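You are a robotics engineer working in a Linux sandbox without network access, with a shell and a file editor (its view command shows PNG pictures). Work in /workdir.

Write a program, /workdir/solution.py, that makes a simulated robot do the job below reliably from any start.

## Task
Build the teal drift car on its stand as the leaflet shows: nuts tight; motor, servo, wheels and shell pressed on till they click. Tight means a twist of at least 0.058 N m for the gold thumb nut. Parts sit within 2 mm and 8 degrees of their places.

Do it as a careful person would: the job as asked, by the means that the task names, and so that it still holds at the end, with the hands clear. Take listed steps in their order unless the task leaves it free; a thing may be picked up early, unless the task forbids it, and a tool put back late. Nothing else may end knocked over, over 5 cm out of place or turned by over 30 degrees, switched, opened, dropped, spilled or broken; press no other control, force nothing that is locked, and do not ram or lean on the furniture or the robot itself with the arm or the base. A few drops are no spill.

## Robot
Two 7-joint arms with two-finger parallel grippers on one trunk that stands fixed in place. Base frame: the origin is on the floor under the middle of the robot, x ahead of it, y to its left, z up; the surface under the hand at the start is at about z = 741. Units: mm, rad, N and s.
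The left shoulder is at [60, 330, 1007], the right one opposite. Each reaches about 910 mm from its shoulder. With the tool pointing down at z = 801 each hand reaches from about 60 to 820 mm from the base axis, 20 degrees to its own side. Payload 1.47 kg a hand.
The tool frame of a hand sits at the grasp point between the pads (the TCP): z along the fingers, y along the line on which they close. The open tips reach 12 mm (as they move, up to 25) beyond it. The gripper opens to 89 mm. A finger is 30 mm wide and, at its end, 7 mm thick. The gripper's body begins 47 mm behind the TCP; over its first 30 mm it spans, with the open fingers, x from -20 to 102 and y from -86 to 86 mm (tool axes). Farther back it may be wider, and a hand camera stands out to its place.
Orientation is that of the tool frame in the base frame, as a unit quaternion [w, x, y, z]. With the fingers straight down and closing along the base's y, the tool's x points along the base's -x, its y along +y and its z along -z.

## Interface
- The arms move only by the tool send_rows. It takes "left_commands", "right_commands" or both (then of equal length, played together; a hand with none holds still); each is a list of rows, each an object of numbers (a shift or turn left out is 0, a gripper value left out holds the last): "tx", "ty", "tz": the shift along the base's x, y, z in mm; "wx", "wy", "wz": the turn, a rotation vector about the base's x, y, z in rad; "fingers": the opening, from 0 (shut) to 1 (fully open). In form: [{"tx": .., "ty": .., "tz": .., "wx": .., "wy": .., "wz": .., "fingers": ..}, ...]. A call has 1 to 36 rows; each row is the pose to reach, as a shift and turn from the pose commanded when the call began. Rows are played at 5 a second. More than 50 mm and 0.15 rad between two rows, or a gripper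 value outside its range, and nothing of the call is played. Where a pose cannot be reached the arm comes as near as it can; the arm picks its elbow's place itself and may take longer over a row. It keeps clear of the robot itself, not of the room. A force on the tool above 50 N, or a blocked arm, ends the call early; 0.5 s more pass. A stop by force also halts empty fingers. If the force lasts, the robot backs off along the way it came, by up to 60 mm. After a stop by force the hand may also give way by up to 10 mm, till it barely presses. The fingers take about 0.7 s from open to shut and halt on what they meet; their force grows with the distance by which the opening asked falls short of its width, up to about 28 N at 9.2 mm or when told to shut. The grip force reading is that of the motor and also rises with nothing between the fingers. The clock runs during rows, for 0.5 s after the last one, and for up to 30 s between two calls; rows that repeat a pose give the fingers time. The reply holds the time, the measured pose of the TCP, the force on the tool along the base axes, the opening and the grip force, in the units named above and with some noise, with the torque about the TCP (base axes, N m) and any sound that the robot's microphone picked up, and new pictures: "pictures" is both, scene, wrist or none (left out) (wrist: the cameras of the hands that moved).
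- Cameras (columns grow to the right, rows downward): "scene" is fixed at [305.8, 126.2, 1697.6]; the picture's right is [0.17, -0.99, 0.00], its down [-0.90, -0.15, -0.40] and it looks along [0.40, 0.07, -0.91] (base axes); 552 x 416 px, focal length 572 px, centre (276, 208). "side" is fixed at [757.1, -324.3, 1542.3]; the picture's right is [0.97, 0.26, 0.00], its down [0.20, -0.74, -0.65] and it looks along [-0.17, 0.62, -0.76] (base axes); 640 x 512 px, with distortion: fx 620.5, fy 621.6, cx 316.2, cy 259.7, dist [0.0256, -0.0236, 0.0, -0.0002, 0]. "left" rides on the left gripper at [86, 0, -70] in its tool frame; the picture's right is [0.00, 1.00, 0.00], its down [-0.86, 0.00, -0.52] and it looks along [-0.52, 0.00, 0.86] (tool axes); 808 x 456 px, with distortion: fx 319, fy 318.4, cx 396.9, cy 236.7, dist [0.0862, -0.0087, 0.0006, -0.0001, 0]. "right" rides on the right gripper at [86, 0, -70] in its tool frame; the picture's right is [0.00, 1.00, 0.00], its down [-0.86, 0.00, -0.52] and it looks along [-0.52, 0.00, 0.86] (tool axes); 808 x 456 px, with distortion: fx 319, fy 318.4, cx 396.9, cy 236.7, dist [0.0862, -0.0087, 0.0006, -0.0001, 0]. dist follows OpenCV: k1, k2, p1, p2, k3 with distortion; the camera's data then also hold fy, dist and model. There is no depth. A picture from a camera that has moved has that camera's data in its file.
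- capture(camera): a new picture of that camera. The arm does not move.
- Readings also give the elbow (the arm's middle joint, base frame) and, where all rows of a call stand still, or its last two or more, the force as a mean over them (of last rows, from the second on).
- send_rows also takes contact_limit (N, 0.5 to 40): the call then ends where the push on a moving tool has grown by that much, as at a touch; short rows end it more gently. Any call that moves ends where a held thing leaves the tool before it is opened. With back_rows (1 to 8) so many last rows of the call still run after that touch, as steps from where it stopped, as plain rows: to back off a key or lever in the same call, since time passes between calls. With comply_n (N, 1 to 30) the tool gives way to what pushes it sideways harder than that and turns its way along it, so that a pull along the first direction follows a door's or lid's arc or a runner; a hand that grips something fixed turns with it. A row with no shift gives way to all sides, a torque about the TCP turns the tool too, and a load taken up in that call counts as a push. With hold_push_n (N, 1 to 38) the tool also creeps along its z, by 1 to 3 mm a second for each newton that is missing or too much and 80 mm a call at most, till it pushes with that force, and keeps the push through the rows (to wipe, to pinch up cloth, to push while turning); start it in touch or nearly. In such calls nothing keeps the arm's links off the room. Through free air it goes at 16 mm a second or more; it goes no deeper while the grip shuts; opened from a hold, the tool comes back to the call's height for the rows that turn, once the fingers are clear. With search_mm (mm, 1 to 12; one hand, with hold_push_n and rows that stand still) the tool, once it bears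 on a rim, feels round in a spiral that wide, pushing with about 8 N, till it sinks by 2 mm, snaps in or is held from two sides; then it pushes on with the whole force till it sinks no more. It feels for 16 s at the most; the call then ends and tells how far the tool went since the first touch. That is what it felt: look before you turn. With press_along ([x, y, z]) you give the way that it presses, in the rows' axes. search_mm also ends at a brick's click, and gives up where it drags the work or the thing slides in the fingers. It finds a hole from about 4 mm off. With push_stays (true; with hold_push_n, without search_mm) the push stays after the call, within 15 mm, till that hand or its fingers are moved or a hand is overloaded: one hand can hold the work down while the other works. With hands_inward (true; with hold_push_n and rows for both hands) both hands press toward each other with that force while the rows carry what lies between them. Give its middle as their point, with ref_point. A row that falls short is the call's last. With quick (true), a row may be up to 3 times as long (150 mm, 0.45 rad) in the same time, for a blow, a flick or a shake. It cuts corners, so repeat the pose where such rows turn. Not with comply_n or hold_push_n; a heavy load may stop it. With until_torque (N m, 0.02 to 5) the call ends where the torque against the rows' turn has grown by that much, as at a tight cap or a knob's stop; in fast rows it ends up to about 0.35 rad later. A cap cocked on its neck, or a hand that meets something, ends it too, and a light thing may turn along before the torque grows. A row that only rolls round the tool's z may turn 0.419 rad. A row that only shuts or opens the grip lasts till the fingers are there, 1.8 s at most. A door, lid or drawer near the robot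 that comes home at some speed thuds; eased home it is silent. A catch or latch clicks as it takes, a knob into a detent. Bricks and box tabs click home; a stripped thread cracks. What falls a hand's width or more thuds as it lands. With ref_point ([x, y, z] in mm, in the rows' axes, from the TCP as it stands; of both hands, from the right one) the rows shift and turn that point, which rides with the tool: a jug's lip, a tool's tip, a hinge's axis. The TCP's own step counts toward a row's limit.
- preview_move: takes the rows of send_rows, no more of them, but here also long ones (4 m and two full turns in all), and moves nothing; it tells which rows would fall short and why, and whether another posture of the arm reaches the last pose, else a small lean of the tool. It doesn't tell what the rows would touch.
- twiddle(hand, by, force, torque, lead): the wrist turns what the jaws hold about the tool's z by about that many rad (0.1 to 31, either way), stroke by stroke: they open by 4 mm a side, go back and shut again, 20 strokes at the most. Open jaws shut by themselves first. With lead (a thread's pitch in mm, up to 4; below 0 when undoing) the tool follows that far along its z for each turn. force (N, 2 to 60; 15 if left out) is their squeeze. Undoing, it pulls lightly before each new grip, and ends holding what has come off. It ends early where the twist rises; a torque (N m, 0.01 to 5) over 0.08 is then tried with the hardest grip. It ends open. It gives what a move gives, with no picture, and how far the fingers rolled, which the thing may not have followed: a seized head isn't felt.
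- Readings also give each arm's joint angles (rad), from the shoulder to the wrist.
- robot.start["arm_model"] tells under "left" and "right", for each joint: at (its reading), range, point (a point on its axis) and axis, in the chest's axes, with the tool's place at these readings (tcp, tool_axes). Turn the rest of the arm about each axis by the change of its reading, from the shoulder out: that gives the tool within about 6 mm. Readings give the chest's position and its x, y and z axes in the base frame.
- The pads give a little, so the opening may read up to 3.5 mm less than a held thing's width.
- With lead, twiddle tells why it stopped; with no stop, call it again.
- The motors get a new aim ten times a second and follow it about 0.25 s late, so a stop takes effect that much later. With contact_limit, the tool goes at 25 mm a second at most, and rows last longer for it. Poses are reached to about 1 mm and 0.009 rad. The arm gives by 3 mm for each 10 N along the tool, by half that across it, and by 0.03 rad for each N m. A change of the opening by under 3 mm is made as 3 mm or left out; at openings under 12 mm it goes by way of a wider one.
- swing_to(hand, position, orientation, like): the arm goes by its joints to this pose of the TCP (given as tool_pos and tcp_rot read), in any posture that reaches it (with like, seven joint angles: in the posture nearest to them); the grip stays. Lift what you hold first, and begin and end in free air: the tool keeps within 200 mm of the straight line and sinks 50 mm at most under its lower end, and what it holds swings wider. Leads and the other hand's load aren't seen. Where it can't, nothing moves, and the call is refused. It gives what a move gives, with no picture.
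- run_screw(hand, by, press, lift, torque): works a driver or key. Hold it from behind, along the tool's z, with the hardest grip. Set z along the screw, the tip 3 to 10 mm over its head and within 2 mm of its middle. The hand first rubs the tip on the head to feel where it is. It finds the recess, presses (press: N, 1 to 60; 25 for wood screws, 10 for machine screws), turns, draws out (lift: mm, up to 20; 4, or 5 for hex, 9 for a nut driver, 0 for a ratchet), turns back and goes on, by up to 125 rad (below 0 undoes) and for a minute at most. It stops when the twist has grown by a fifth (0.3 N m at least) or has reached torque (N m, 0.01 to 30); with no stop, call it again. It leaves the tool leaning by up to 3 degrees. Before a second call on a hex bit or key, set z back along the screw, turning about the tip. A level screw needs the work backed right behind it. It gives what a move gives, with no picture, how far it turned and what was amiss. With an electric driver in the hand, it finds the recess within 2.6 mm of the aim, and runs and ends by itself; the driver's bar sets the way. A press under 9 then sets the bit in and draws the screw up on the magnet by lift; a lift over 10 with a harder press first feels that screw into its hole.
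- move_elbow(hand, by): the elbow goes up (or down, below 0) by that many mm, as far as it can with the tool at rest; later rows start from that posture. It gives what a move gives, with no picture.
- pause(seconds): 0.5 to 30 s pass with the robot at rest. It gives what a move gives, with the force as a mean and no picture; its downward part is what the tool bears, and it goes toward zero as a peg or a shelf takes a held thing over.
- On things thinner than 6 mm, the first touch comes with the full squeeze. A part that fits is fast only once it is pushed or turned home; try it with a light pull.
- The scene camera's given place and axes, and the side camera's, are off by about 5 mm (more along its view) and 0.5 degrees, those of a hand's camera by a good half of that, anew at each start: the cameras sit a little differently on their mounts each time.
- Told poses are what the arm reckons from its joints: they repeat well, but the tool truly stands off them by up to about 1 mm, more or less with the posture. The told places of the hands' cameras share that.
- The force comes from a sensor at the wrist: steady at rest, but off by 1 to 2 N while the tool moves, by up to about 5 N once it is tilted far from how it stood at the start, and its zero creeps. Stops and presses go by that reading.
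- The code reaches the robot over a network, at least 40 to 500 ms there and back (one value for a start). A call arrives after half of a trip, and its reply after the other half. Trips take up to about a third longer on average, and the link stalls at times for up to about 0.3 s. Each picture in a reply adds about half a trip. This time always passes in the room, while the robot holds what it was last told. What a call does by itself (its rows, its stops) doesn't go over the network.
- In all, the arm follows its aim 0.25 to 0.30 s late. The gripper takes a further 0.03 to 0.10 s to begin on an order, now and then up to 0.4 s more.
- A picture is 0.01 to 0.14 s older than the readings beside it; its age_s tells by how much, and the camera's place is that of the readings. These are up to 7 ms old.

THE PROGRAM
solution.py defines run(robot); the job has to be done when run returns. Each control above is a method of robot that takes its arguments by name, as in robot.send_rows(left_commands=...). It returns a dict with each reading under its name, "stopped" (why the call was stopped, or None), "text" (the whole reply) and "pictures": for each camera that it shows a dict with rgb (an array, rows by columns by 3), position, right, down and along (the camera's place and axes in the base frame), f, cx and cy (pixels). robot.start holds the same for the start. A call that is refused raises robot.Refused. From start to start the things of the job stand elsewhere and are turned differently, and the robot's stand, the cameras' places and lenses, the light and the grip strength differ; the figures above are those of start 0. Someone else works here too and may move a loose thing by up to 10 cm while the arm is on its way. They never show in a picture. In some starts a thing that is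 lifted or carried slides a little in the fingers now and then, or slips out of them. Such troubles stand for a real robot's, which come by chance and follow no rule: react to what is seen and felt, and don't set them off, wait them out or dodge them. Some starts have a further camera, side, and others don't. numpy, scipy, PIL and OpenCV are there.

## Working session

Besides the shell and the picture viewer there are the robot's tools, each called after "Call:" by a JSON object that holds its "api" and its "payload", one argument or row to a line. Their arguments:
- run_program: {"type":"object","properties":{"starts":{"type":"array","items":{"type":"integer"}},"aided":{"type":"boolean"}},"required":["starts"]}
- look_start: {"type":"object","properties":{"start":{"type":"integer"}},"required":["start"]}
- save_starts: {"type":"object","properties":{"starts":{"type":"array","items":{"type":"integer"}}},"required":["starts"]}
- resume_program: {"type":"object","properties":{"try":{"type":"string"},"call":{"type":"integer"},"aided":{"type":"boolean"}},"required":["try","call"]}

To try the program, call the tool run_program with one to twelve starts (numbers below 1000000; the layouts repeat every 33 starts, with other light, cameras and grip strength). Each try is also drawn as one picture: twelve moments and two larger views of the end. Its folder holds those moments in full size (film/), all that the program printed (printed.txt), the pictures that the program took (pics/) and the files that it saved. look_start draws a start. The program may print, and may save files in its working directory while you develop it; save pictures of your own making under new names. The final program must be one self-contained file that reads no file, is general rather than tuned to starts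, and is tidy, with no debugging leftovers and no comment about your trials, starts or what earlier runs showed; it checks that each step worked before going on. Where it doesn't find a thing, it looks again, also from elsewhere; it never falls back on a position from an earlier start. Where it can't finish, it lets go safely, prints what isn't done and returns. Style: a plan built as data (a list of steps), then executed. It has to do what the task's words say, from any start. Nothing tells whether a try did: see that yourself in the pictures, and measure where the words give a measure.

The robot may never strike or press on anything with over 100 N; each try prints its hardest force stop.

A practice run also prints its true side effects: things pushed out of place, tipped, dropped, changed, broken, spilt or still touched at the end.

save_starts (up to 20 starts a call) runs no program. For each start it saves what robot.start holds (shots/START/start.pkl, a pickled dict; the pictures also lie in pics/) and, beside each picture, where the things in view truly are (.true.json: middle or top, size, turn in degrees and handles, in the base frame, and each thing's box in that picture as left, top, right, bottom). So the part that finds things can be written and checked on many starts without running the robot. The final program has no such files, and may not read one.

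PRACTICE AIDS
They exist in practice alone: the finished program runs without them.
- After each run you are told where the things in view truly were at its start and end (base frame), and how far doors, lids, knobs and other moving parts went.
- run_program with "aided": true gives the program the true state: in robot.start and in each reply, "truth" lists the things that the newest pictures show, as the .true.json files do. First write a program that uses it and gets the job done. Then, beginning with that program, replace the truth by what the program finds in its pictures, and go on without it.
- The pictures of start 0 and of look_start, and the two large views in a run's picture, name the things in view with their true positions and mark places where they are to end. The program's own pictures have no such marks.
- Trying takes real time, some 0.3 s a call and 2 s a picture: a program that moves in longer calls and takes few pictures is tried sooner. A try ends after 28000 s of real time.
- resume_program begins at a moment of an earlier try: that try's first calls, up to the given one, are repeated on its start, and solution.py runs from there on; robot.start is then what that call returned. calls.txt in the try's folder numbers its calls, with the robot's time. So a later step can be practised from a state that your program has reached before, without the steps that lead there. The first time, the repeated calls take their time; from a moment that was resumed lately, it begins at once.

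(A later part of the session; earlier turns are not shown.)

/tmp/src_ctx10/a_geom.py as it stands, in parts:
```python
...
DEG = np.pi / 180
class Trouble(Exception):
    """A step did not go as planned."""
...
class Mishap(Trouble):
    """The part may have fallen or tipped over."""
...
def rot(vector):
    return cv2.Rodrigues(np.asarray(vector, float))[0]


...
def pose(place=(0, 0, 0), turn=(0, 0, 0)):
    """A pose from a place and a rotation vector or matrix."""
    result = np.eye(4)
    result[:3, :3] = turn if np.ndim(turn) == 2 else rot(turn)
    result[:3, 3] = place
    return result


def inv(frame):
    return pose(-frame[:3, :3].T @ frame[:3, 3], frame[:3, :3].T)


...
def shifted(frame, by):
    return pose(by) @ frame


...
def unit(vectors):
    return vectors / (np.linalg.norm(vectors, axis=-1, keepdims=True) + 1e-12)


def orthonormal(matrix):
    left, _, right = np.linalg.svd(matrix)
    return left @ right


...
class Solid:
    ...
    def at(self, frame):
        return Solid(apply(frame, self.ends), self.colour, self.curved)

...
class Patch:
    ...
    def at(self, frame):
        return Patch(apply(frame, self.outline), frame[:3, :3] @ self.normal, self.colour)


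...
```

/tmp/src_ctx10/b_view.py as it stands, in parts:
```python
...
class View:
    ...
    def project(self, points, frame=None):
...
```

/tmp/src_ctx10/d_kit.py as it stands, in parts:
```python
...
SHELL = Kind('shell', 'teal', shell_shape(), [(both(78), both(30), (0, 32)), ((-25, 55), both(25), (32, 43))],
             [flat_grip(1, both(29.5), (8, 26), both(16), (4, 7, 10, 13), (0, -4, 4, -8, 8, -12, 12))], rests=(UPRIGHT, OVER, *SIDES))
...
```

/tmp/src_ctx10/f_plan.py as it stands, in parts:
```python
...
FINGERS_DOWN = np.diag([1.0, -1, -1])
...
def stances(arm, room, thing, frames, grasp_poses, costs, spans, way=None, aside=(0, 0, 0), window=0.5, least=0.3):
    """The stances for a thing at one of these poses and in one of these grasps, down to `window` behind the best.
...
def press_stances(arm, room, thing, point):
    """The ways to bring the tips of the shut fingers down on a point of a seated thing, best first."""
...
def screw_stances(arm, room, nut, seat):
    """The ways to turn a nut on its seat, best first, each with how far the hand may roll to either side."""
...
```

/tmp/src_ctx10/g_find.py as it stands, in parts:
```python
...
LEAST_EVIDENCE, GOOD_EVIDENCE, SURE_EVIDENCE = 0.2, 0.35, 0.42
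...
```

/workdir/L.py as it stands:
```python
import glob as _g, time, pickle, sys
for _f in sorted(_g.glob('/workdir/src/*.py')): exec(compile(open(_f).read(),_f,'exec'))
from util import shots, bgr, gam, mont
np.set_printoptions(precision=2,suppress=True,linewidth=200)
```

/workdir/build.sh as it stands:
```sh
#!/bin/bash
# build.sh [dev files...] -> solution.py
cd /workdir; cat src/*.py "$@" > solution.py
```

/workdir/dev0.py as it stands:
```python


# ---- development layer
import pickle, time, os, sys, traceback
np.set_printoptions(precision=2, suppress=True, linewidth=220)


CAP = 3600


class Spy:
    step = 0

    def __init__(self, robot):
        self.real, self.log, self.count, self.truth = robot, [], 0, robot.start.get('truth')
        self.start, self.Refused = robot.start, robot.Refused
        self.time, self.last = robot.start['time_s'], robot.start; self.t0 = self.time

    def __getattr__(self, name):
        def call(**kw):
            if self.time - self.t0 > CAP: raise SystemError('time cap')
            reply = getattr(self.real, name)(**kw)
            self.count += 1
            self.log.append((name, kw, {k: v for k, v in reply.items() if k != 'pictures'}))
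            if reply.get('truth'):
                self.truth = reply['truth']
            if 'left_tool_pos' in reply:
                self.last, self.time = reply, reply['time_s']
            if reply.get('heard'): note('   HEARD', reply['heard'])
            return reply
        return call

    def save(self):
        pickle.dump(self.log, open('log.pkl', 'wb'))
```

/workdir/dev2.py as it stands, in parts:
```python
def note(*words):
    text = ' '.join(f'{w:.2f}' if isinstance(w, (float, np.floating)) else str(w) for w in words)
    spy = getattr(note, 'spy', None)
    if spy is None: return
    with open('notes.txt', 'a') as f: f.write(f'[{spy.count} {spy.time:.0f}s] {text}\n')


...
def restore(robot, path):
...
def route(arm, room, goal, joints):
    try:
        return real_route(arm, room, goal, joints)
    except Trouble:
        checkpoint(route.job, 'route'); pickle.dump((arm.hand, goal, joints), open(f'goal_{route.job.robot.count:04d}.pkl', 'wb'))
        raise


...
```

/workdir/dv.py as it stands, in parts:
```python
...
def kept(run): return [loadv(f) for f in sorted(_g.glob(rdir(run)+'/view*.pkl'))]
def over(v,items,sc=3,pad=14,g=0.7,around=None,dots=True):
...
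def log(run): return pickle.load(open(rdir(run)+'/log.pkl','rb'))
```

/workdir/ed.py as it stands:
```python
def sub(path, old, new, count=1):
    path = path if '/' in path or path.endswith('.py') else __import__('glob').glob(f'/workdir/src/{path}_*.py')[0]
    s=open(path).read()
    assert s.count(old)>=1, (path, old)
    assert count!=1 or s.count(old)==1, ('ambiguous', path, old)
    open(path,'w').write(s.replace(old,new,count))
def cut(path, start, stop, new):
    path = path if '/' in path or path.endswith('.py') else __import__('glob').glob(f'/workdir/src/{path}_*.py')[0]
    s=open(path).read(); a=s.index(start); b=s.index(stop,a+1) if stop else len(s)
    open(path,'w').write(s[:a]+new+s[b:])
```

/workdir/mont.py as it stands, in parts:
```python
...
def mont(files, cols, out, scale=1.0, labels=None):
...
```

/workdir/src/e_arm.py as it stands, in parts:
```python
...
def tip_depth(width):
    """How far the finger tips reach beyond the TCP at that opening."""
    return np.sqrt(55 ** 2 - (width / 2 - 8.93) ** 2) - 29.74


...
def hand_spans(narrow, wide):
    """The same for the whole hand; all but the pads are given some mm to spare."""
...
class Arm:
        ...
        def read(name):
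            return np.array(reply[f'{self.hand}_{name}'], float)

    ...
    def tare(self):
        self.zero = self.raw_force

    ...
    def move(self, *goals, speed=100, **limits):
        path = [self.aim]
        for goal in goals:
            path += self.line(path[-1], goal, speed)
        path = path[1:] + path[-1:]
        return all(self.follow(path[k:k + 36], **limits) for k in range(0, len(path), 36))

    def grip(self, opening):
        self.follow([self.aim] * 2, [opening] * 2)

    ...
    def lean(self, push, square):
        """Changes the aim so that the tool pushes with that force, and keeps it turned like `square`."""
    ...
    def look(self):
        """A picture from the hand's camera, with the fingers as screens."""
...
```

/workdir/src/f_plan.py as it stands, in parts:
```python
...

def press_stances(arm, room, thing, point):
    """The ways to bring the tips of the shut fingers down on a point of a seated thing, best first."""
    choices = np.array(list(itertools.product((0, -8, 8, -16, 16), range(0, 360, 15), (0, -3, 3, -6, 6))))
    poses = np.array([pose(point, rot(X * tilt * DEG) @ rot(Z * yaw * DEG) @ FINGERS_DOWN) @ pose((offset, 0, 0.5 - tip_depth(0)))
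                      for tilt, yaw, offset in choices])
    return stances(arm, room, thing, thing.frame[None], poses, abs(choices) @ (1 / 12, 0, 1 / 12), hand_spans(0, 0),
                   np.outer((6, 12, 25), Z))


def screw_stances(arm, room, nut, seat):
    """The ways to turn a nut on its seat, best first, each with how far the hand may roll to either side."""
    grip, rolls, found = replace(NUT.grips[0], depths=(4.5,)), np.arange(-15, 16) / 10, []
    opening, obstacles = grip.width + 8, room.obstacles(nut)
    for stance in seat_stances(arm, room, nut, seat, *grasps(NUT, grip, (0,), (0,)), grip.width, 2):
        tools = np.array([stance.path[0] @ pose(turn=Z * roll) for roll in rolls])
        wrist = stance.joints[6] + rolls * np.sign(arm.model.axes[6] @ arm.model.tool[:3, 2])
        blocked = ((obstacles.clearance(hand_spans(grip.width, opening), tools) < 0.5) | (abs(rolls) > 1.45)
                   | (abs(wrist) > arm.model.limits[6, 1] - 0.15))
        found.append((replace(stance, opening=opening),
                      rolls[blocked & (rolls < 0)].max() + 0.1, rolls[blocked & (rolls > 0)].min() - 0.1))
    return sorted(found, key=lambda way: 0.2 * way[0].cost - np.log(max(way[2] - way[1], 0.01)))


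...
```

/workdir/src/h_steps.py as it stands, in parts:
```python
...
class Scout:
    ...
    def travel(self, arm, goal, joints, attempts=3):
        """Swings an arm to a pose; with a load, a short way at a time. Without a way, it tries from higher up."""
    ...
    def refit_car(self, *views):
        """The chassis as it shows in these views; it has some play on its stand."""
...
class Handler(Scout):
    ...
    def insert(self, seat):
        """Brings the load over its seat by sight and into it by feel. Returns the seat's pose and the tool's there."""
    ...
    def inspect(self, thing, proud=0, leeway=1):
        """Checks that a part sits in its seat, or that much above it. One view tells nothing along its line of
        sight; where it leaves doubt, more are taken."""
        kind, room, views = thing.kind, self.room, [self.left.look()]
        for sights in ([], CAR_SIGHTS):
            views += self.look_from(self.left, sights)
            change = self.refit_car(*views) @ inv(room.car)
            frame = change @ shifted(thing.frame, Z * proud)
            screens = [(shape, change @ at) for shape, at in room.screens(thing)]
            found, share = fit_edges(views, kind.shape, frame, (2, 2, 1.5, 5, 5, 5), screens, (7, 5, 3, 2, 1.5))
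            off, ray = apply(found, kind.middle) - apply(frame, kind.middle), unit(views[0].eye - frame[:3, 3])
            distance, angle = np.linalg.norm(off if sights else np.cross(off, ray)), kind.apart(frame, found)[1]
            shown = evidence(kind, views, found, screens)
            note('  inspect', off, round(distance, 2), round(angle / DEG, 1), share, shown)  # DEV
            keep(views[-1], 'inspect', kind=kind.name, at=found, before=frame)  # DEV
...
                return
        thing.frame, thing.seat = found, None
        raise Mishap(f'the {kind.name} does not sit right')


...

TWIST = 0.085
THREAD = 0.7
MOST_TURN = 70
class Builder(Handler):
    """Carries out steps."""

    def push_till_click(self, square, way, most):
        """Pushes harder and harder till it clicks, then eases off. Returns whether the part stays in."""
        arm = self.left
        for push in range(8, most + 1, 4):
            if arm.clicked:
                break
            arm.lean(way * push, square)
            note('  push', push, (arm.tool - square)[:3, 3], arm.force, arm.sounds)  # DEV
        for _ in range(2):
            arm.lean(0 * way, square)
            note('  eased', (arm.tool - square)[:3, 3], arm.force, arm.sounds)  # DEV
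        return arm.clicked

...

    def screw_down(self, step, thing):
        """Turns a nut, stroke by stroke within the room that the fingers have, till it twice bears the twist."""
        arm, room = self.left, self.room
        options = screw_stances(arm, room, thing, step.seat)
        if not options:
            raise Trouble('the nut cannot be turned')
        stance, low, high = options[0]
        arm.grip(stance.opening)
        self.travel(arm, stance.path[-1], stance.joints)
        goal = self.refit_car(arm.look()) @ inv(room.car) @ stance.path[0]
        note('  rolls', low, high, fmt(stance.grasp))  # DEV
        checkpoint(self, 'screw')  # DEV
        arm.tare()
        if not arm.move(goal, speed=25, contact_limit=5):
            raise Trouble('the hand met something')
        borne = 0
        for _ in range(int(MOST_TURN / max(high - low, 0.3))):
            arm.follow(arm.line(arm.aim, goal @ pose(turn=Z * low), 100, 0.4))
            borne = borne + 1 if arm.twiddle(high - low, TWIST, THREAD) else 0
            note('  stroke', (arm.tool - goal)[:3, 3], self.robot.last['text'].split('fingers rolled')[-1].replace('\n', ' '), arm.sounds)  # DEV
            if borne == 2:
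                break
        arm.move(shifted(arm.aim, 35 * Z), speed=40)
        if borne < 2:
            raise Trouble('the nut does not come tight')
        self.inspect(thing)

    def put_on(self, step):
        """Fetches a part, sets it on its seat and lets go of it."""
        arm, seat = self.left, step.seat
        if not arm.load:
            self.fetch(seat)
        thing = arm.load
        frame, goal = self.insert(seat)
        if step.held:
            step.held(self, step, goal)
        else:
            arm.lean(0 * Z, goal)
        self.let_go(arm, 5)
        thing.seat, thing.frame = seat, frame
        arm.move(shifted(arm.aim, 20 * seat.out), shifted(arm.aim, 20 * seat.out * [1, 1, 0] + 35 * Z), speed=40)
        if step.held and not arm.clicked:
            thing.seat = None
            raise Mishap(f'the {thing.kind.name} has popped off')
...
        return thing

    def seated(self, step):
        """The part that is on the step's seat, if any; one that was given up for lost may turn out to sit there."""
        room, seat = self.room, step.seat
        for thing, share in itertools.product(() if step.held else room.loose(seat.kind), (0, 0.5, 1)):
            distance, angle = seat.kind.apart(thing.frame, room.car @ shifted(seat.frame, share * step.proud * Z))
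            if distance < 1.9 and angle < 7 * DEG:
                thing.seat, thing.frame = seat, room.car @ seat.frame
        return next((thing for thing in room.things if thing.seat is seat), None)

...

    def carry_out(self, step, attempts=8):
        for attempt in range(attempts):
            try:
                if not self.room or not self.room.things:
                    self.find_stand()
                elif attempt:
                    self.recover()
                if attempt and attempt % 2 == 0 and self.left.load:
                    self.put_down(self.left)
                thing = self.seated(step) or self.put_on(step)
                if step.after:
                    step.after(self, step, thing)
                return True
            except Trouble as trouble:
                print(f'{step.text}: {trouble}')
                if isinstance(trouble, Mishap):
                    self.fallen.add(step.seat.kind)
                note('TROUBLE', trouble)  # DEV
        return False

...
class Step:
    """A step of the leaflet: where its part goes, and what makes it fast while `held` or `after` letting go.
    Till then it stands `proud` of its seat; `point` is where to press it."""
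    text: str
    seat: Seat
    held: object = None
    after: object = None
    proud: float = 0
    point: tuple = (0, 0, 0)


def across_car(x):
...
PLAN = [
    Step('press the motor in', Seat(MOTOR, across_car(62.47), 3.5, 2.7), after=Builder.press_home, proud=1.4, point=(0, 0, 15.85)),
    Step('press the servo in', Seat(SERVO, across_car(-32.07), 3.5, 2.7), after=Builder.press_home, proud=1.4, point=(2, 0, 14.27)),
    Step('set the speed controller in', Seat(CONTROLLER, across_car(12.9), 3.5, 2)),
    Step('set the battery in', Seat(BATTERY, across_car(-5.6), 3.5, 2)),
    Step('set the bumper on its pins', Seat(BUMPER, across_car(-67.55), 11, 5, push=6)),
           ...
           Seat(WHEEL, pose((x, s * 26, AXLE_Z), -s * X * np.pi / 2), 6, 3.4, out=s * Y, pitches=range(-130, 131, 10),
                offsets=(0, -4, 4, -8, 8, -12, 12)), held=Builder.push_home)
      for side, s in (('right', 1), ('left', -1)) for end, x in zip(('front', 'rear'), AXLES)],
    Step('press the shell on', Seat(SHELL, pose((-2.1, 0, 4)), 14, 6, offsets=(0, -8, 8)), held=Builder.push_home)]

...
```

```bash
cd /workdir && cut -c1-200 runs/033_start147/notes.txt | grep -v "'name'" ; grep "'name'" runs/033_start147/notes.txt | cut -c1-220 | sed -n '1,2p;9,14p;19,24p'; cat > /tmp/i4.py <<'E'
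exec(open('dv.py').read())
V=kept('runs/033_start147')
ims=[]
for v in V:
    c=v.project(v.at[:3,3]).astype(int).ravel()
    im=gam(v.rgb[max(c[1]-80,0):c[1]+120,c[0]-130:c[0]+110,::-1],0.6); im=cv2.resize(im,None,fx=2,fy=2,interpolation=cv2.INTER_CUBIC)
    ims.append(im)
sel=[1,4,5,6,7,11]
mont([ims[k] for k in sel],3,'v/m.png',labels=[V[k].tag for k in sel])
E
python3 /tmp/i4.py
```

```text
[460 988s] before [-0.41 -8.58 -0.36] [ 0.03 -0.08  0.25] [0. 0. 0.] [ 0.11 -0.17  0.  ] []
[461 990s]   felt [-0.31 -0.78  0.64] [ 0.  -2.6 -0.1] []
[462 990s] felt [-0.37 -1.27  0.91] [-0.12 -0.1   0.17] [ 0.  -2.6 -0.1] [ 0.06 -0.22 -0.02] []
[464 991s] push8 [-0.67 -1.07  0.54] [-0.44 -0.29 -0.14] [ 1.2 -7.4  1.3] [ 0.   -0.26 -0.04] []
[466 993s] push12 [-0.41 -0.82  0.71] [0.08 0.03 0.16] [  0.3 -11.6   1.2] [-0.13 -0.18 -0.03] []
[468 994s] push16 [-0.14 -0.56  0.22] [-0.11  0.02  0.06] [ -1.9 -14.1   4.2] [-0.17 -0.14  0.02] []
[470 996s] push20 [ 0.09  2.23 -0.55] [0.04 0.5  0.18] [ -1.2 -15.4   3.3] [-0.22 -0.14  0.01] []
[471 997s]    HEARD snap
[472 997s] push24 [ 0.05  4.12 -0.91] [-0.14  0.16  0.42] [ -2.5 -20.3   6.2] [-0.29 -0.14  0.21] ['snap']
[474 999s] push26 [-0.21  3.98 -0.72] [-0.41  0.11  0.23] [ -0.8 -24.8   5. ] [-0.39 -0.14  0.23] ['snap']
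[476 1000s] ease12 [-0.41  3.87 -0.7 ] [ 0.07 -0.08  0.12] [  1.7 -14.5   2.3] [-0.25 -0.1   0.28] ['snap']
[478 1002s] ease4 [-0.41  3.52 -0.92] [ 0.52 -0.1   0.13] [ 1.5 -6.6 -0.2] [-0.06 -0.13  0.31] ['snap']
[479 1004s]    HEARD pop
[480 1004s] ease0 [-0.7   2.23 -0.7 ] [ 0.47 -0.14 -0.84] [ 1.3 -1.6 -0.3] [ 0.04 -0.17  0.  ] ['snap', 'pop']
[482 1005s] ease0 [-0.11  1.28 -0.96] [ 0.17  0.2  -0.31] [-0.3 -0.4  0.2] [ 0.12 -0.2  -0.02] ['snap', 'pop']
[482 1005s] END cpu 0.66 wall 42.29 MB 91
[460 988s]       {'name': 'white-spoked kit wheel', 'centre': [609.0, 91.0, 806.0], 'size': [25.0, 25.0, 9.0], 'yaw': 177.0, 'foot_top_z': [792.0, 819.0]}
[460 988s]       {'name': 'kit chassis', 'centre': [655.0, 125.0, 810.0], 'size': [50.0, 145.0, 26.0], 'yaw': -91.0, 'foot_top_z': [797.0, 823.0]}
[468 994s]       {'name': 'white-spoked kit wheel', 'centre': [609.0, 99.0, 806.0], 'size': [25.0, 25.0, 9.0], 'yaw': 178.0, 'foot_top_z': [793.0, 820.0]}
[468 994s]       {'name': 'kit chassis', 'centre': [655.0, 126.0, 810.0], 'size': [50.0, 145.0, 26.0], 'yaw': -91.0, 'foot_top_z': [797.0, 823.0]}
[470 996s]       {'name': 'white-spoked kit wheel', 'centre': [609.0, 99.0, 806.0], 'size': [25.0, 25.0, 9.0], 'yaw': -172.0, 'foot_top_z': [792.0, 820.0]}
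[470 996s]       {'name': 'kit chassis', 'centre': [655.0, 126.0, 810.0], 'size': [50.0, 145.0, 26.0], 'yaw': -91.0, 'foot_top_z': [797.0, 823.0]}
[472 997s]       {'name': 'white-spoked kit wheel', 'centre': [609.0, 100.0, 806.0], 'size': [25.0, 25.0, 9.0], 'yaw': -173.0, 'foot_top_z': [793.0, 820.0]}
[472 997s]       {'name': 'kit chassis', 'centre': [655.0, 126.0, 810.0], 'size': [50.0, 145.0, 26.0], 'yaw': -91.0, 'foot_top_z': [797.0, 823.0]}
[478 1002s]       {'name': 'white-spoked kit wheel', 'centre': [609.0, 100.0, 806.0], 'size': [25.0, 25.0, 9.0], 'yaw': -173.0, 'foot_top_z': [793.0, 820.0]}
[478 1002s]       {'name': 'kit chassis', 'centre': [655.0, 125.0, 810.0], 'size': [50.0, 145.0, 26.0], 'yaw': -91.0, 'foot_top_z': [797.0, 823.0]}
[480 1004s]       {'name': 'white-spoked kit wheel', 'centre': [609.0, 99.0, 806.0], 'size': [25.0, 25.0, 9.0], 'yaw': -176.0, 'foot_top_z': [793.0, 820.0]}
[480 1004s]       {'name': 'kit chassis', 'centre': [655.0, 125.0, 810.0], 'size': [50.0, 145.0, 26.0], 'yaw': -91.0, 'foot_top_z': [797.0, 823.0]}
[482 1005s]       {'name': 'white-spoked kit wheel', 'centre': [609.0, 98.0, 806.0], 'size': [25.0, 25.0, 9.0], 'yaw': -178.0, 'foot_top_z': [793.0, 820.0]}
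[482 1005s]       {'name': 'kit chassis', 'centre': [655.0, 125.0, 810.0], 'size': [50.0, 145.0, 26.0], 'yaw': -91.0, 'foot_top_z': [797.0, 823.0]}
```

View /workdir/v/m.png

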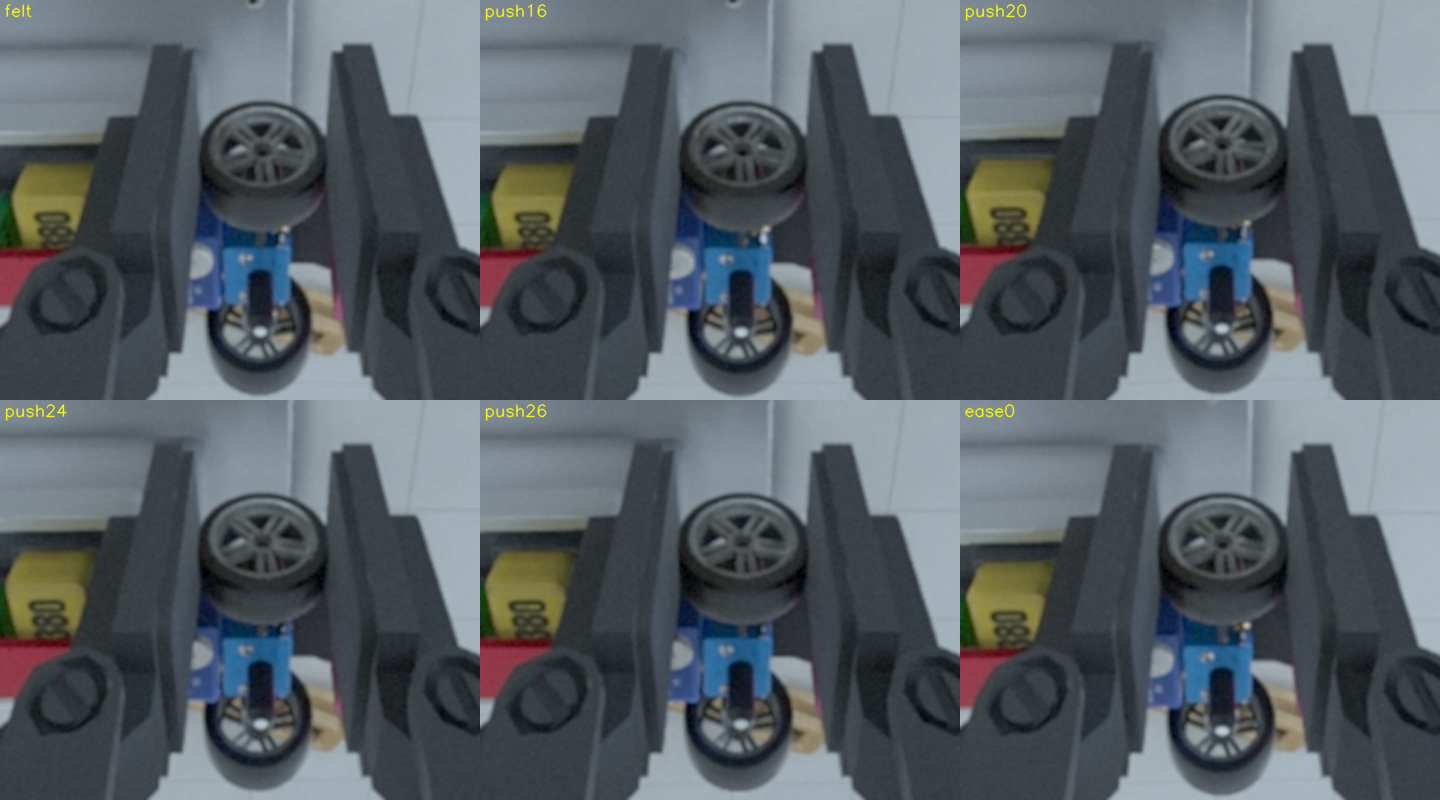

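```bash
cd /workdir && cat > /tmp/e3.py <<'E'
import sys; sys.path.insert(0,'/workdir')
from ed import *
cut('f', 'def press_stances(', 'def screw_stances(', '''def press_stances(arm, room, thing, point):
    """The ways to bring the shut fingers to a point of a seated thing, best first: their tips from above, or their
    edge from the side."""
    out, up = thing.frame[:3, 2], thing.frame[2, :3]
    if out[2] > 0.5:
        choices = np.array(list(itertools.product((0, -8, 8, -16, 16), range(0, 360, 15), (0, -3, 3, -6, 6))))
        poses = [pose(point, rot(X * tilt * DEG) @ rot(Z * yaw * DEG) @ FINGERS_DOWN) @ pose((offset, 0, 0.5 - tip_depth(0)))
                 for tilt, yaw, offset in choices]
        costs, lifts = abs(choices) @ (1 / 12, 0, 1 / 12), (0, 6, 19)
    else:
        poses = [pose(point + 15 * Z + (tip_depth(0) - 10) * up, orthonormal(np.array([side, np.cross(side, up), -up]).T))
                 for side in (Z, -Z)]
        costs, lifts = np.zeros(2), (0, 18, 36)
    return stances(arm, room, thing, thing.frame[None], np.array(poses), costs, hand_spans(0, 0), 6 * out + np.outer(lifts, Z))


''')
cut('h', '    def push_till_click(', '    def screw_down(', '''    def push_till_click(self, seat, square):
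        """Pushes harder and harder till it clicks, then eases off. Returns whether the part stays in.
        A push from the side also holds the car down in its cradle."""
        arm, way = self.left, -unit(self.room.car[:3, :3] @ seat.out + 0.2 * Z)
        for push in range(8, MOST_PUSH + 1, 4):
            if arm.clicked:
                break
            arm.lean(way * push, square)
            note('  push', push, (arm.tool - square)[:3, 3], arm.force, arm.torque, arm.sounds)  # DEV
        for _ in range(2):
            arm.lean(0 * way, square)
            note('  eased', (arm.tool - square)[:3, 3], arm.force, arm.sounds)  # DEV
        return arm.clicked

    def push_home(self, step, goal):
        """Clicks a part home while the fingers hold it."""
        if not self.push_till_click(step.seat, goal):
            self.left.move(*[shifted(goal, by) for by in step.seat.way(self.room.car)], speed=25)
            raise Trouble(f'the {step.seat.kind.name} does not click')

    def press_home(self, step, thing):
        """Clicks a part home with the shut fingers."""
        arm = self.left
        if arm.clicked:
            return
        options = press_stances(arm, self.room, thing, step.point)
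        if not options:
            raise Trouble(f'the {thing.kind.name} cannot be pressed')
        path = options[0].path
        arm.grip(0)
        self.travel(arm, path[-1], options[0].joints)
        path = self.refit_car(arm.look()) @ inv(self.room.car) @ path
        arm.move(path[1])
        arm.tare()
        arm.move(shifted(path[0], -thing.frame[:3, 2]), speed=8, contact_limit=3)
        note('  touch', (arm.tool - path[0])[:3, 3], arm.force, arm.stopped and 'stop')  # DEV
        clicked = self.push_till_click(step.seat, arm.tool)
        arm.move(*path[1:], speed=40)
        if not clicked:
            self.inspect(thing, step.proud, step.leeway)
            raise Trouble(f'the {thing.kind.name} does not click')

''')
sub('h', 'TWIST = 0.085\n', 'MOST_PUSH = 32\nTWIST = 0.085\n')
sub('h', "frame = change @ shifted(thing.frame, Z * proud)", "frame = change @ thing.frame @ pose(Z * proud)")
sub('h', """        if step.held and not arm.clicked:
            thing.seat = None
            raise Mishap(f'the {thing.kind.name} has popped off')
        self.inspect(thing, step.proud, 2 if step.held else 1)
""", """        self.inspect(thing, step.proud, step.leeway)
""")
sub('h', """room.car @ shifted(seat.frame, share * step.proud * Z))
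            if distance < 1.9 and angle < 7 * DEG:""", """room.car @ seat.frame @ pose(share * step.proud * Z))
            if distance < 1.9 * step.leeway and angle < 7 * DEG * step.leeway:""")
sub('h', "if shown > LEAST_EVIDENCE and distance < leeway * (2.5 if sights else 1.5) and angle < (8 if sights else 6) * DEG:",
         "if shown > LEAST_EVIDENCE and distance / leeway < (2.5 if sights else 1.5) and angle / leeway < (8 if sights else 6) * DEG:")
sub('h', """    Till then it stands `proud` of its seat; `point` is where to press it.\"\"\"""", """    Till then it stands `proud` of its seat; `point` is where to press it, `leeway` how loosely it may sit.\"\"\"""")
sub('h', "    point: tuple = (0, 0, 0)\n", "    point: tuple = (0, 0, 0)\n    leeway: float = 1\n")
sub('h', "offsets=(0, -4, 4, -8, 8, -12, 12)), held=Builder.push_home)", "offsets=(0, -4, 4, -8, 8, -12, 12), push=7),\n           after=Builder.press_home, proud=1, point=(0, 0, 4.25), leeway=2)")
sub('h', "offsets=(0, -8, 8)), held=Builder.push_home)]", "offsets=(0, -8, 8)), held=Builder.push_home, leeway=2)]")
sub('h', """    def carry_out(self, step, attempts=8):
""", """    def carry_out(self, step, attempts=8):
        self.left.sounds = []
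""")
E
python3 /tmp/e3.py && cat > exp.py <<'E'


def experiment(robot):
    job, k = restore(robot, '/workdir/runs/030_start147/state_0459_over.pkl'); route.job = job
    for step in PLAN[k:12]:
        if not job.carry_out(step): print('FAILED', step.text); break
E
./build.sh dev0.py dev1.py dev2.py exp.py && python3 -c "import solution" && grep -n "press_stances" sim.py
```

```text
36:                o=press_stances(job.left,room,th,step.point)
```

Call:
{"api": "resume_program", "payload": {
  "try": "030_start147",
  "call": 459,
  "aided": true
}}

```text
start 147: the program ran to its end; ended at 1110 s after 80 calls; force stops 0; side effects: none; picture: runs/034_start147/film.png
truly, at the start (base frame, mm): green speed controller middle [743.0, 428.0, 747.0], turned 60.0 degrees; yellow battery middle [767.0, 245.0, 747.0], turned -103.0 degrees; pink foam bumper middle [771.0, 373.0, 747.0], turned 158.0 degrees; red top deck middle [617.0, 36.0, 754.0], turned -51.0 degrees; orange kit motor middle [734.0, 318.0, 750.0], turned 57.0 degrees; blue steering servo middle [812.0, 123.0, 749.0], turned 173.0 degrees; gold thumb nut middle [726.0, -11.0, 748.0], turned -172.0 degrees; gold thumb nut middle [752.0, 35.0, 748.0], turned -173.0 degrees; white-spoked kit wheel middle [594.0, 253.0, 758.0], turned -30.0 degrees; white-spoked kit wheel middle [632.0, 231.0, 758.0], turned -30.0 degrees; white-spoked kit wheel middle [628.0, -37.0, 758.0], turned 147.0 degrees; white-spoked kit wheel middle [664.0, -61.0, 758.0], turned 147.0 degrees; teal body shell middle [603.0, -168.0, 764.0], turned 116.0 degrees; wheel rack middle [612.0, 242.0, 746.0], turned -120.0 degrees; kit chassis middle [655.0, 125.0, 810.0], turned -90.0 degrees
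truly, at the end (base frame, mm): green speed controller middle [669.0, 125.0, 804.0], turned 91.0 degrees; yellow battery middle [650.0, 125.0, 804.0], turned -89.0 degrees; pink foam bumper middle [588.0, 124.0, 804.0], turned 91.0 degrees; red top deck middle [659.0, 125.0, 812.0], turned -90.0 degrees; orange kit motor middle [718.0, 124.0, 807.0], turned -89.0 degrees; blue steering servo middle [623.0, 125.0, 806.0], turned -89.0 degrees; gold thumb nut middle [683.0, 126.0, 819.0], turned -176.0 degrees; gold thumb nut middle [636.0, 125.0, 819.0], turned 95.0 degrees; white-spoked kit wheel middle [610.0, 98.0, 806.0], turned -179.0 degrees; white-spoked kit wheel middle [700.0, 152.0, 806.0], turned 1.0 degrees; white-spoked kit wheel middle [609.0, 151.0, 806.0], turned -179.0 degrees; white-spoked kit wheel middle [701.0, 100.0, 806.0], turned -179.0 degrees; teal body shell middle [603.0, -168.0, 764.0], turned 116.0 degrees; kit chassis middle [655.0, 125.0, 810.0], turned -89.0 degrees; deck rest middle [617.0, 36.0, 747.0], turned -51.0 degrees; wheel rack middle [647.0, -49.0, 746.0], turned -123.0 degrees
```

```bash
cd /workdir && cut -c1-170 runs/034_start147/notes.txt | grep -vE "shows|hover|near|down|options"
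```

```text
[459 988s] == press the front left wheel on
[461 989s]   held [0.02 0.01 0.46] [-0.01  0.15 -0.02] 0.58 24.80
[461 989s]   car [-0.11  0.39  0.19  0.07  0.08 -0.88] 0.65
[463 991s]   held [ 0.04  0.03 -0.02] [-0.01 -0.18 -0.06] 0.63 24.80
[463 991s]   car [ 0.13 -0.13  0.16  0.01  0.12 -0.78] 0.64
[466 996s]   felt [-0.19 -1.23  0.76] [-1.5 -5.4  1.1] []
[470 1001s]   car [-0.11  0.24  0.1   0.03  0.1  -1.37] 0.64
[470 1001s]   inspect [-0.05 -1.58  0.79] 0.61 0.30 0.95 0.32
[473 1003s]   car [ 0.12  0.07  0.02  0.02  0.08 -0.74] 0.63
[475 1007s]   touch [-0.34 -0.7   0.51] [ 0.3 -2.6 -0.5] None
[476 1008s]   push 8 [0.2 0.3 0. ] [-1.  -6.8  1.2] [ 0.05 -0.17  0.  ] []
[477 1009s]   push 12 [ 0.   0.4 -0.1] [  0.2 -10.5   2.9] [ 0.02 -0.17 -0.01] []
[478 1010s]   push 16 [ 0.3  0.6 -0.3] [ -1.  -14.5   3.8] [-0.05 -0.12  0.  ] []
[479 1012s]    HEARD snap
[479 1012s]   push 20 [-0.2  1.8  0. ] [ -0.7 -18.1   4.6] [-0.11 -0.15 -0.01] ['snap']
[480 1014s]   eased [ 0.1  1.3 -0.1] [ 2.1 -3.7 -0.4] ['snap']
[481 1015s]   eased [-0.6  1.  -0.2] [-0.1 -0.1 -0.5] ['snap']
[482 1017s] == press the rear left wheel on
[482 1017s]  relocating to [520.   -74.6  755.14] [ 87.75 -23.51 -23.51] 1.92 None
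[489 1035s] calibrated right [ 0.61  2.63  2.65 -0.07 -0.44  0.4 ] 741.30 397 3
[489 1035s]  take wheel right at [664.41 -59.74 759.48] cost 1.5 axis 0 off -0 depth 4.5 tilt 0 open +12
[501 1052s]   held [-0.14 -0.01  0.31] [ 0.   -0.51  0.15] 0.63 24.80
[503 1057s]   laid [ 0.24  0.34  0.15 -0.1  -0.12 -0.03] [-0.2 -0.2  0.1] stop
[506 1063s]  take wheel left at [520.42 -74.56 755.14] cost 0.9 axis 0 off 8 depth 3.0 tilt 0 open +12
[519 1082s]   held [ 0.07 -0.11 -1.98] [ 0.01 -0.07 -0.05] 0.58 24.80
[519 1082s]   car [ 0.11  0.34  0.35 -0.    0.13 -1.11] 0.53
[521 1085s]   held [ 0.   -0.1  -2.07] [-0.   -0.65 -0.  ] 0.58 24.80
[521 1085s]   car [ 0.   -0.22  0.24 -0.01  0.07  0.18] 0.52
[523 1088s]   felt [0.28 0.16 0.39] [ 0.4 -2.3  0.1] []
[527 1093s]   car [-0.44  0.3   0.39 -0.02  0.06  0.36] 0.54
[527 1093s]   inspect [-0.27 -0.69 -0.12] 0.65 0.40 0.90 0.25
[530 1096s]   car [-0.27 -0.04 -0.03  0.04  0.06  0.27] 0.55
[532 1099s]   touch [-0.07 -0.89  0.47] [ 0.2 -0.8  0.1] stop
[533 1101s]   push 8 [0.1 0.5 0. ] [ 1.5 -7.4  1.2] [ 0.06 -0.15 -0.02] []
[534 1102s]   push 12 [ 0.5  0.7 -0.1] [ -0.6 -11.    2.2] [ 0.01 -0.13  0.02] []
[535 1103s]   push 16 [ 0.7  1.  -0.1] [ -0.8 -14.4   3. ] [-0.04 -0.11  0.02] []
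[536 1105s]    HEARD snap
[536 1105s]   push 20 [0.6 1.7 0. ] [ -0.4 -18.4   4.5] [-0.08 -0.12  0.01] ['snap']
[537 1107s]   eased [0.3 1.2 0. ] [ 0.9 -2.5 -0.1] ['snap']
[538 1108s]   eased [ 0.3  1.2 -0.1] [ 0.5 -1.  -0.2] ['snap']
[539 1110s] END cpu 7.78 wall 101.41 MB 263
```

```bash
cd /workdir && cat > /tmp/i5.py <<'E'
exec(open('dv.py').read())
V=kept('runs/032_start186')
S=[v for v in V if getattr(v,'kind','')=='shell']
print([(v.file[-7:-4],v.tag) for v in S])
ims=[over(v,[(SHELL.shape,v.at)],sc=1,pad=800) for v in [S[0]]+S[3:6]]
mont(ims,2,'v/m.png')
L=log('runs/032_start186')
for k in (517,518,519,537,538,556,557,576,578,579,580):
    a,b,r=L[k]; print(k+1,a,r.get('left_tool_pos'),r.get('left_wrist_force'),r.get('left_ft_torque'),r.get('left_gripper_width'),r.get('heard'),(r.get('stopped') or '')[:80])
E
python3 /tmp/i5.py; cat src/b_view.py
```

```text
[('079', 'hover'), ('086', 'hover'), ('093', 'hover'), ('100', 'hover'), ('101', 'near'), ('102', 'held'), ('103', 'held'), ('104', 'inspect')]
518 swing_to [521.1, 175.9, 789.6] [1.1, 0.4, 2.5] [0.2, -0.09, 0.02] 71.0 None 
519 capture None None None None None 
520 send_rows [521.2, 175.0, 787.9] [-0.3, -1.0, -0.1] [0.14, -0.05, 0.02] 70.3 None stopped in row 1 (left hand): the force on the tool changed by as much as was as
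538 capture None None None None None 
539 send_rows [521.9, 170.2, 785.8] [0.1, -0.9, -0.1] [0.13, 0.01, 0.02] 71.8 None stopped in row 1 (left hand): the force on the tool changed by as much as was as
557 capture None None None None None 
558 send_rows [517.5, 169.0, 787.5] [-0.2, -0.4, 0.5] [0.11, -0.06, 0.03] 71.8 None stopped in row 1 (left hand): the force on the tool changed by as much as was as
577 send_rows [543.3, 154.8, 779.2] [0.0, -0.7, 0.3] [0.08, -0.01, 0.04] 71.8 None 
579 send_rows [543.2, 154.7, 767.2] [-0.1, -0.5, 0.1] [0.06, -0.03, 0.03] 71.8 None 
580 send_rows [543.1, 154.4, 768.1] [-0.8, -2.5, 2.7] [0.11, 0.01, 0.05] 56.3 None 
581 send_rows [513.1, 167.5, 787.7] [0.2, -0.9, 0.3] [0.11, 0.01, 0.02] 56.0 None 

# ---------------------------------------------------------------- pictures

PAINTS = {  # hue in degrees and how far it may stray, the least saturation, the least brightness beside the mat's
    'red': (354, 9, 0.55, 0.12), 'orange': (24.5, 7, 0.72, 0.2), 'gold': (39, 7, 0.42, 0.2), 'tan': (31, 5, 0.35, 0.2),
    'yellow': (50, 7, 0.55, 0.15), 'green': (146, 18, 0.4, 0.1), 'teal': (187, 11, 0.4, 0.1),
    'azure': (209, 7, 0.6, 0.2), 'blue': (226, 10, 0.45, 0.15), 'pink': (333, 11, 0.35, 0.15)}


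class View:
    """A picture with its camera; `mount` corrects the told camera pose."""

    def __init__(self, picture, mount=np.eye(4)):
        axes = np.array([picture['right'], picture['down'], picture['along']], float).T
        self.told = pose(picture['position'], orthonormal(axes))
        self.frame = self.told @ mount
        self.rgb = np.asarray(picture['rgb'])[:, :, :3]
        self.focal = np.array([picture['f'], picture.get('fy') or picture['f']], float)
        self.centre = np.array([picture['cx'], picture['cy']], float)
        self.dist = np.zeros(5) if picture.get('dist') is None else np.array(picture['dist'], float)
        self.size = np.array(self.rgb.shape[1::-1])
        self.screens = []

    @property
    def eye(self):
        return self.frame[:3, 3]

    def project(self, points, frame=None):
        frame = self.frame if frame is None else frame
        local = (np.asarray(points, float) - frame[:3, 3]) @ frame[:3, :3]
        flat = np.clip(local[..., :2] / np.maximum(local[..., 2:], 1e-3), -1.8, 1.8)
        x, y = flat[..., 0], flat[..., 1]
        k1, k2, p1, p2, k3 = self.dist
        r2 = x * x + y * y
        gain = 1 + r2 * (k1 + r2 * (k2 + r2 * k3))
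        bent = np.stack([x * gain + 2 * p1 * x * y + p2 * (r2 + 2 * x * x),
                         y * gain + p1 * (r2 + 2 * y * y) + 2 * p2 * x * y], -1)
        return bent * self.focal + self.centre

    def on_level(self, pixels, z):
        """Where the rays through these pixels meet a level plane."""
        lens = np.array([[self.focal[0], 0, self.centre[0]], [0, self.focal[1], self.centre[1]], [0, 0, 1]])
        flat = cv2.undistortPointsIter(np.asarray(pixels, float).reshape(-1, 1, 2), lens, self.dist,
                                       None, None, (3, 30, 1e-8)).reshape(-1, 2)
        rays = np.c_[flat, np.ones(len(flat))] @ self.frame[:3, :3].T
        return self.eye + rays * ((z - self.eye[2]) / np.minimum(rays[:, 2], -1e-3))[:, None]

    def scale(self, points):
        """Pixels for each mm at these points."""
        return self.focal[0] / np.maximum((points - self.eye) @ self.frame[:3, 2], 1)

    def shows(self, points, screens=()):
        """Which of the points are in the picture and not behind one of these screens or of its own."""
        points = np.atleast_2d(points)
        pixels = self.project(points)
        shown = ((pixels > 4) & (pixels < self.size - 5)).all(-1)
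        for shape, frame in [*self.screens, *screens]:
            index = np.flatnonzero(shown)
            back = inv(frame)
            shown[index] = ~shape.hides(apply(back, points[index]), apply(back, self.eye))
        return shown

    @lru_cache(12)
    def smooth(self):
        return cv2.GaussianBlur(self.rgb.astype(np.float32), (0, 0), 0.6)

    @lru_cache(4)
    def hsv(self):
        """Hue, saturation and brightness, taken against the grey of the mat."""
        pixels = self.smooth()[::4, ::4].reshape(-1, 3)
        top = pixels.max(1)
        grey = pixels[(np.ptp(pixels, axis=1) <= 0.3 * top) & (top >= np.median(top))]
        white = np.median(grey, axis=0) if len(grey) else np.full(3, 150, np.float32)
        return cv2.split(cv2.cvtColor(self.smooth() / white, cv2.COLOR_RGB2HSV))

    @lru_cache(36)
    def match(self, colour):
        """How well each pixel has that colour, from 0 to 1."""
        hue, saturation, value = self.hsv()
        if colour == 'black':
            tests = [(0.6 - value) / 0.2, (0.14 - saturation * value) / 0.05]
        elif colour in PAINTS:
            middle, stray, vivid, bright = PAINTS[colour]
            tests = [2 - abs((hue - middle + 180) % 360 - 180) / (0.7 * stray),
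                     0.5 + (saturation - vivid) / 0.2, 2 * value / bright - 1]
        else:
            tests = [(value - 0.2) / 0.2, (0.45 - saturation) / 0.2]
        return np.clip(np.minimum.reduce(tests), 0, 1)


def profiles(image, pixels, normals, offsets, along=(-1.5, 0, 1.5)):
    """The image sampled across an edge at each pixel, averaged along the edge."""
    tangents = normals[:, ::-1] * [1, -1]
    total = 0
    for side in along:
        at = (pixels + side * tangents)[:, None] + offsets[..., None] * normals[:, None]
        at = at.astype(np.float32)
        total = total + cv2.remap(image, at[..., 0], at[..., 1], cv2.INTER_CUBIC, borderMode=cv2.BORDER_REPLICATE)
    return total / len(along)


def find_edges(view, shape, frame, index, outline, reach):
    """Looks up to `reach` px across these edge samples: the pixels found, their normals and their weights.

    On the outline of a painted solid, an edge counts by how much of that paint ends at it.
    """
    points = apply(frame, shape.points[index])
    pixels = view.project(points)
    run = view.project(points + 0.1 * shape.tangents[index] @ frame[:3, :3].T) - pixels
    normals = unit(run)[:, ::-1] * [-1, 1]
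    normals *= np.where(((view.project(apply(frame, shape.insides[index])) - pixels) * normals).sum(1) > 0, -1, 1)[:, None]
    offsets = np.arange(-np.ceil(reach) - 1.5, np.ceil(reach) + 1.6, 0.5)
    colours = profiles(view.smooth(), pixels, normals, offsets)
    change = np.linalg.norm(colours[:, 2:] - colours[:, :-2], axis=2)
    middle, level, offsets = change[:, 1:-1], cv2.blur(colours.max(2), (5, 1))[:, 2:-2], offsets[2:-2]
    strength = middle / np.sqrt(level + 15)
    worth = ((middle >= change[:, :-2]) & (middle > change[:, 2:])).astype(float)
    for colour in set(shape.colours[index]) & set(PAINTS):
        rows = np.flatnonzero(outline & (shape.colours[index] == colour))
        if len(rows):
            inside, outside = (profiles(view.match(colour), pixels[rows], normals[rows], offsets + side)
                               for side in (-1.8, 1.8))
            worth[rows] *= np.clip(0.1 + 1.5 * (inside - outside), 0.1, 1)
    best = (np.sqrt(strength) * worth * np.exp(-0.5 * (offsets / (0.7 * reach)) ** 2)).argmax(1)
    rows = np.arange(len(points))
    before, peak, after = (change[rows, best + k] for k in range(3))
    found = offsets[best] + 0.25 * (before - after) / np.minimum(before - 2 * peak + after, -1e-6)
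    weights = np.clip(strength[rows, best] - 0.25, 0, 1) * worth[rows, best] * (abs(found) <= reach)
    weights *= np.linalg.norm(run, axis=1) > 0.025 * view.scale(points)
    return pixels + np.clip(found, -reach, reach)[:, None] * normals, normals, weights


def jacobian(residuals, size):
    here = residuals(np.zeros(size))
    return here, np.array([(residuals(1e-3 * e) - here) * 1e3 for e in np.eye(size)]).T


def freedoms(axes, spread):
    """A spread given in some frame as rows for `fit_edges`; `axes` is the part's pose in that frame."""
    return np.diag(spread) @ np.kron(np.eye(2), axes[:3, :3])


def fit_edges(views, shape, start, spread, screens=(), reaches=(5, 3, 2, 1.5), prior=None):
    """Refines a pose on the edges in the views.

    `spread` says how far the pose may be from `prior`, in the units of `nudged`; a row of it for each
    freedom that has its own direction. Returns the pose and the share of the outline that was found.
    """
    frame, prior = start, start if prior is None else prior
    rows = np.diag(spread) if np.ndim(spread) == 1 else spread
    stiffness = np.linalg.inv(rows.T @ rows + 1e-8 * np.eye(6))
    samples = []
    for view in views:
        index, outline = shape.seen_edges(apply(inv(frame), view.eye))
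        shown = view.shows(apply(frame, shape.points[index]), screens)
        if shown.sum() > 8:
            samples.append((view, index[shown], outline[shown]))
    if not samples:
        return start, 0.0
    outline = np.concatenate([sample[2] for sample in samples])
    for reach in reaches:
        found = [find_edges(view, shape, frame, *sample, reach) for view, *sample in samples]
        weights = np.concatenate([f[2] for f in found])

        def residuals(step):
            moved = nudged(frame, step)
            return np.concatenate([((view.project(apply(moved, shape.points[index])) - pixels) * normals).sum(1)
                                   for (view, index, _), (pixels, normals, _) in zip(samples, found)])

        errors, slopes = jacobian(residuals, 6)
        off, step = step_between(prior, frame), np.zeros(6)
        for tolerance in np.geomspace(reach, max(0.25 * reach, 0.4), 6):
            trust = weights * np.where(outline, 1, 0.3) / (1 + ((errors + slopes @ step) / tolerance) ** 2) ** 2
            weighted = slopes.T * trust / 0.8 ** 2
            step = -np.linalg.solve(weighted @ slopes + stiffness, weighted @ errors + stiffness @ off)
        frame, errors = nudged(frame, step), errors + slopes @ step
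    return frame, float(np.mean(((weights > 0.12) & (abs(errors) < 0.9))[outline]))
```

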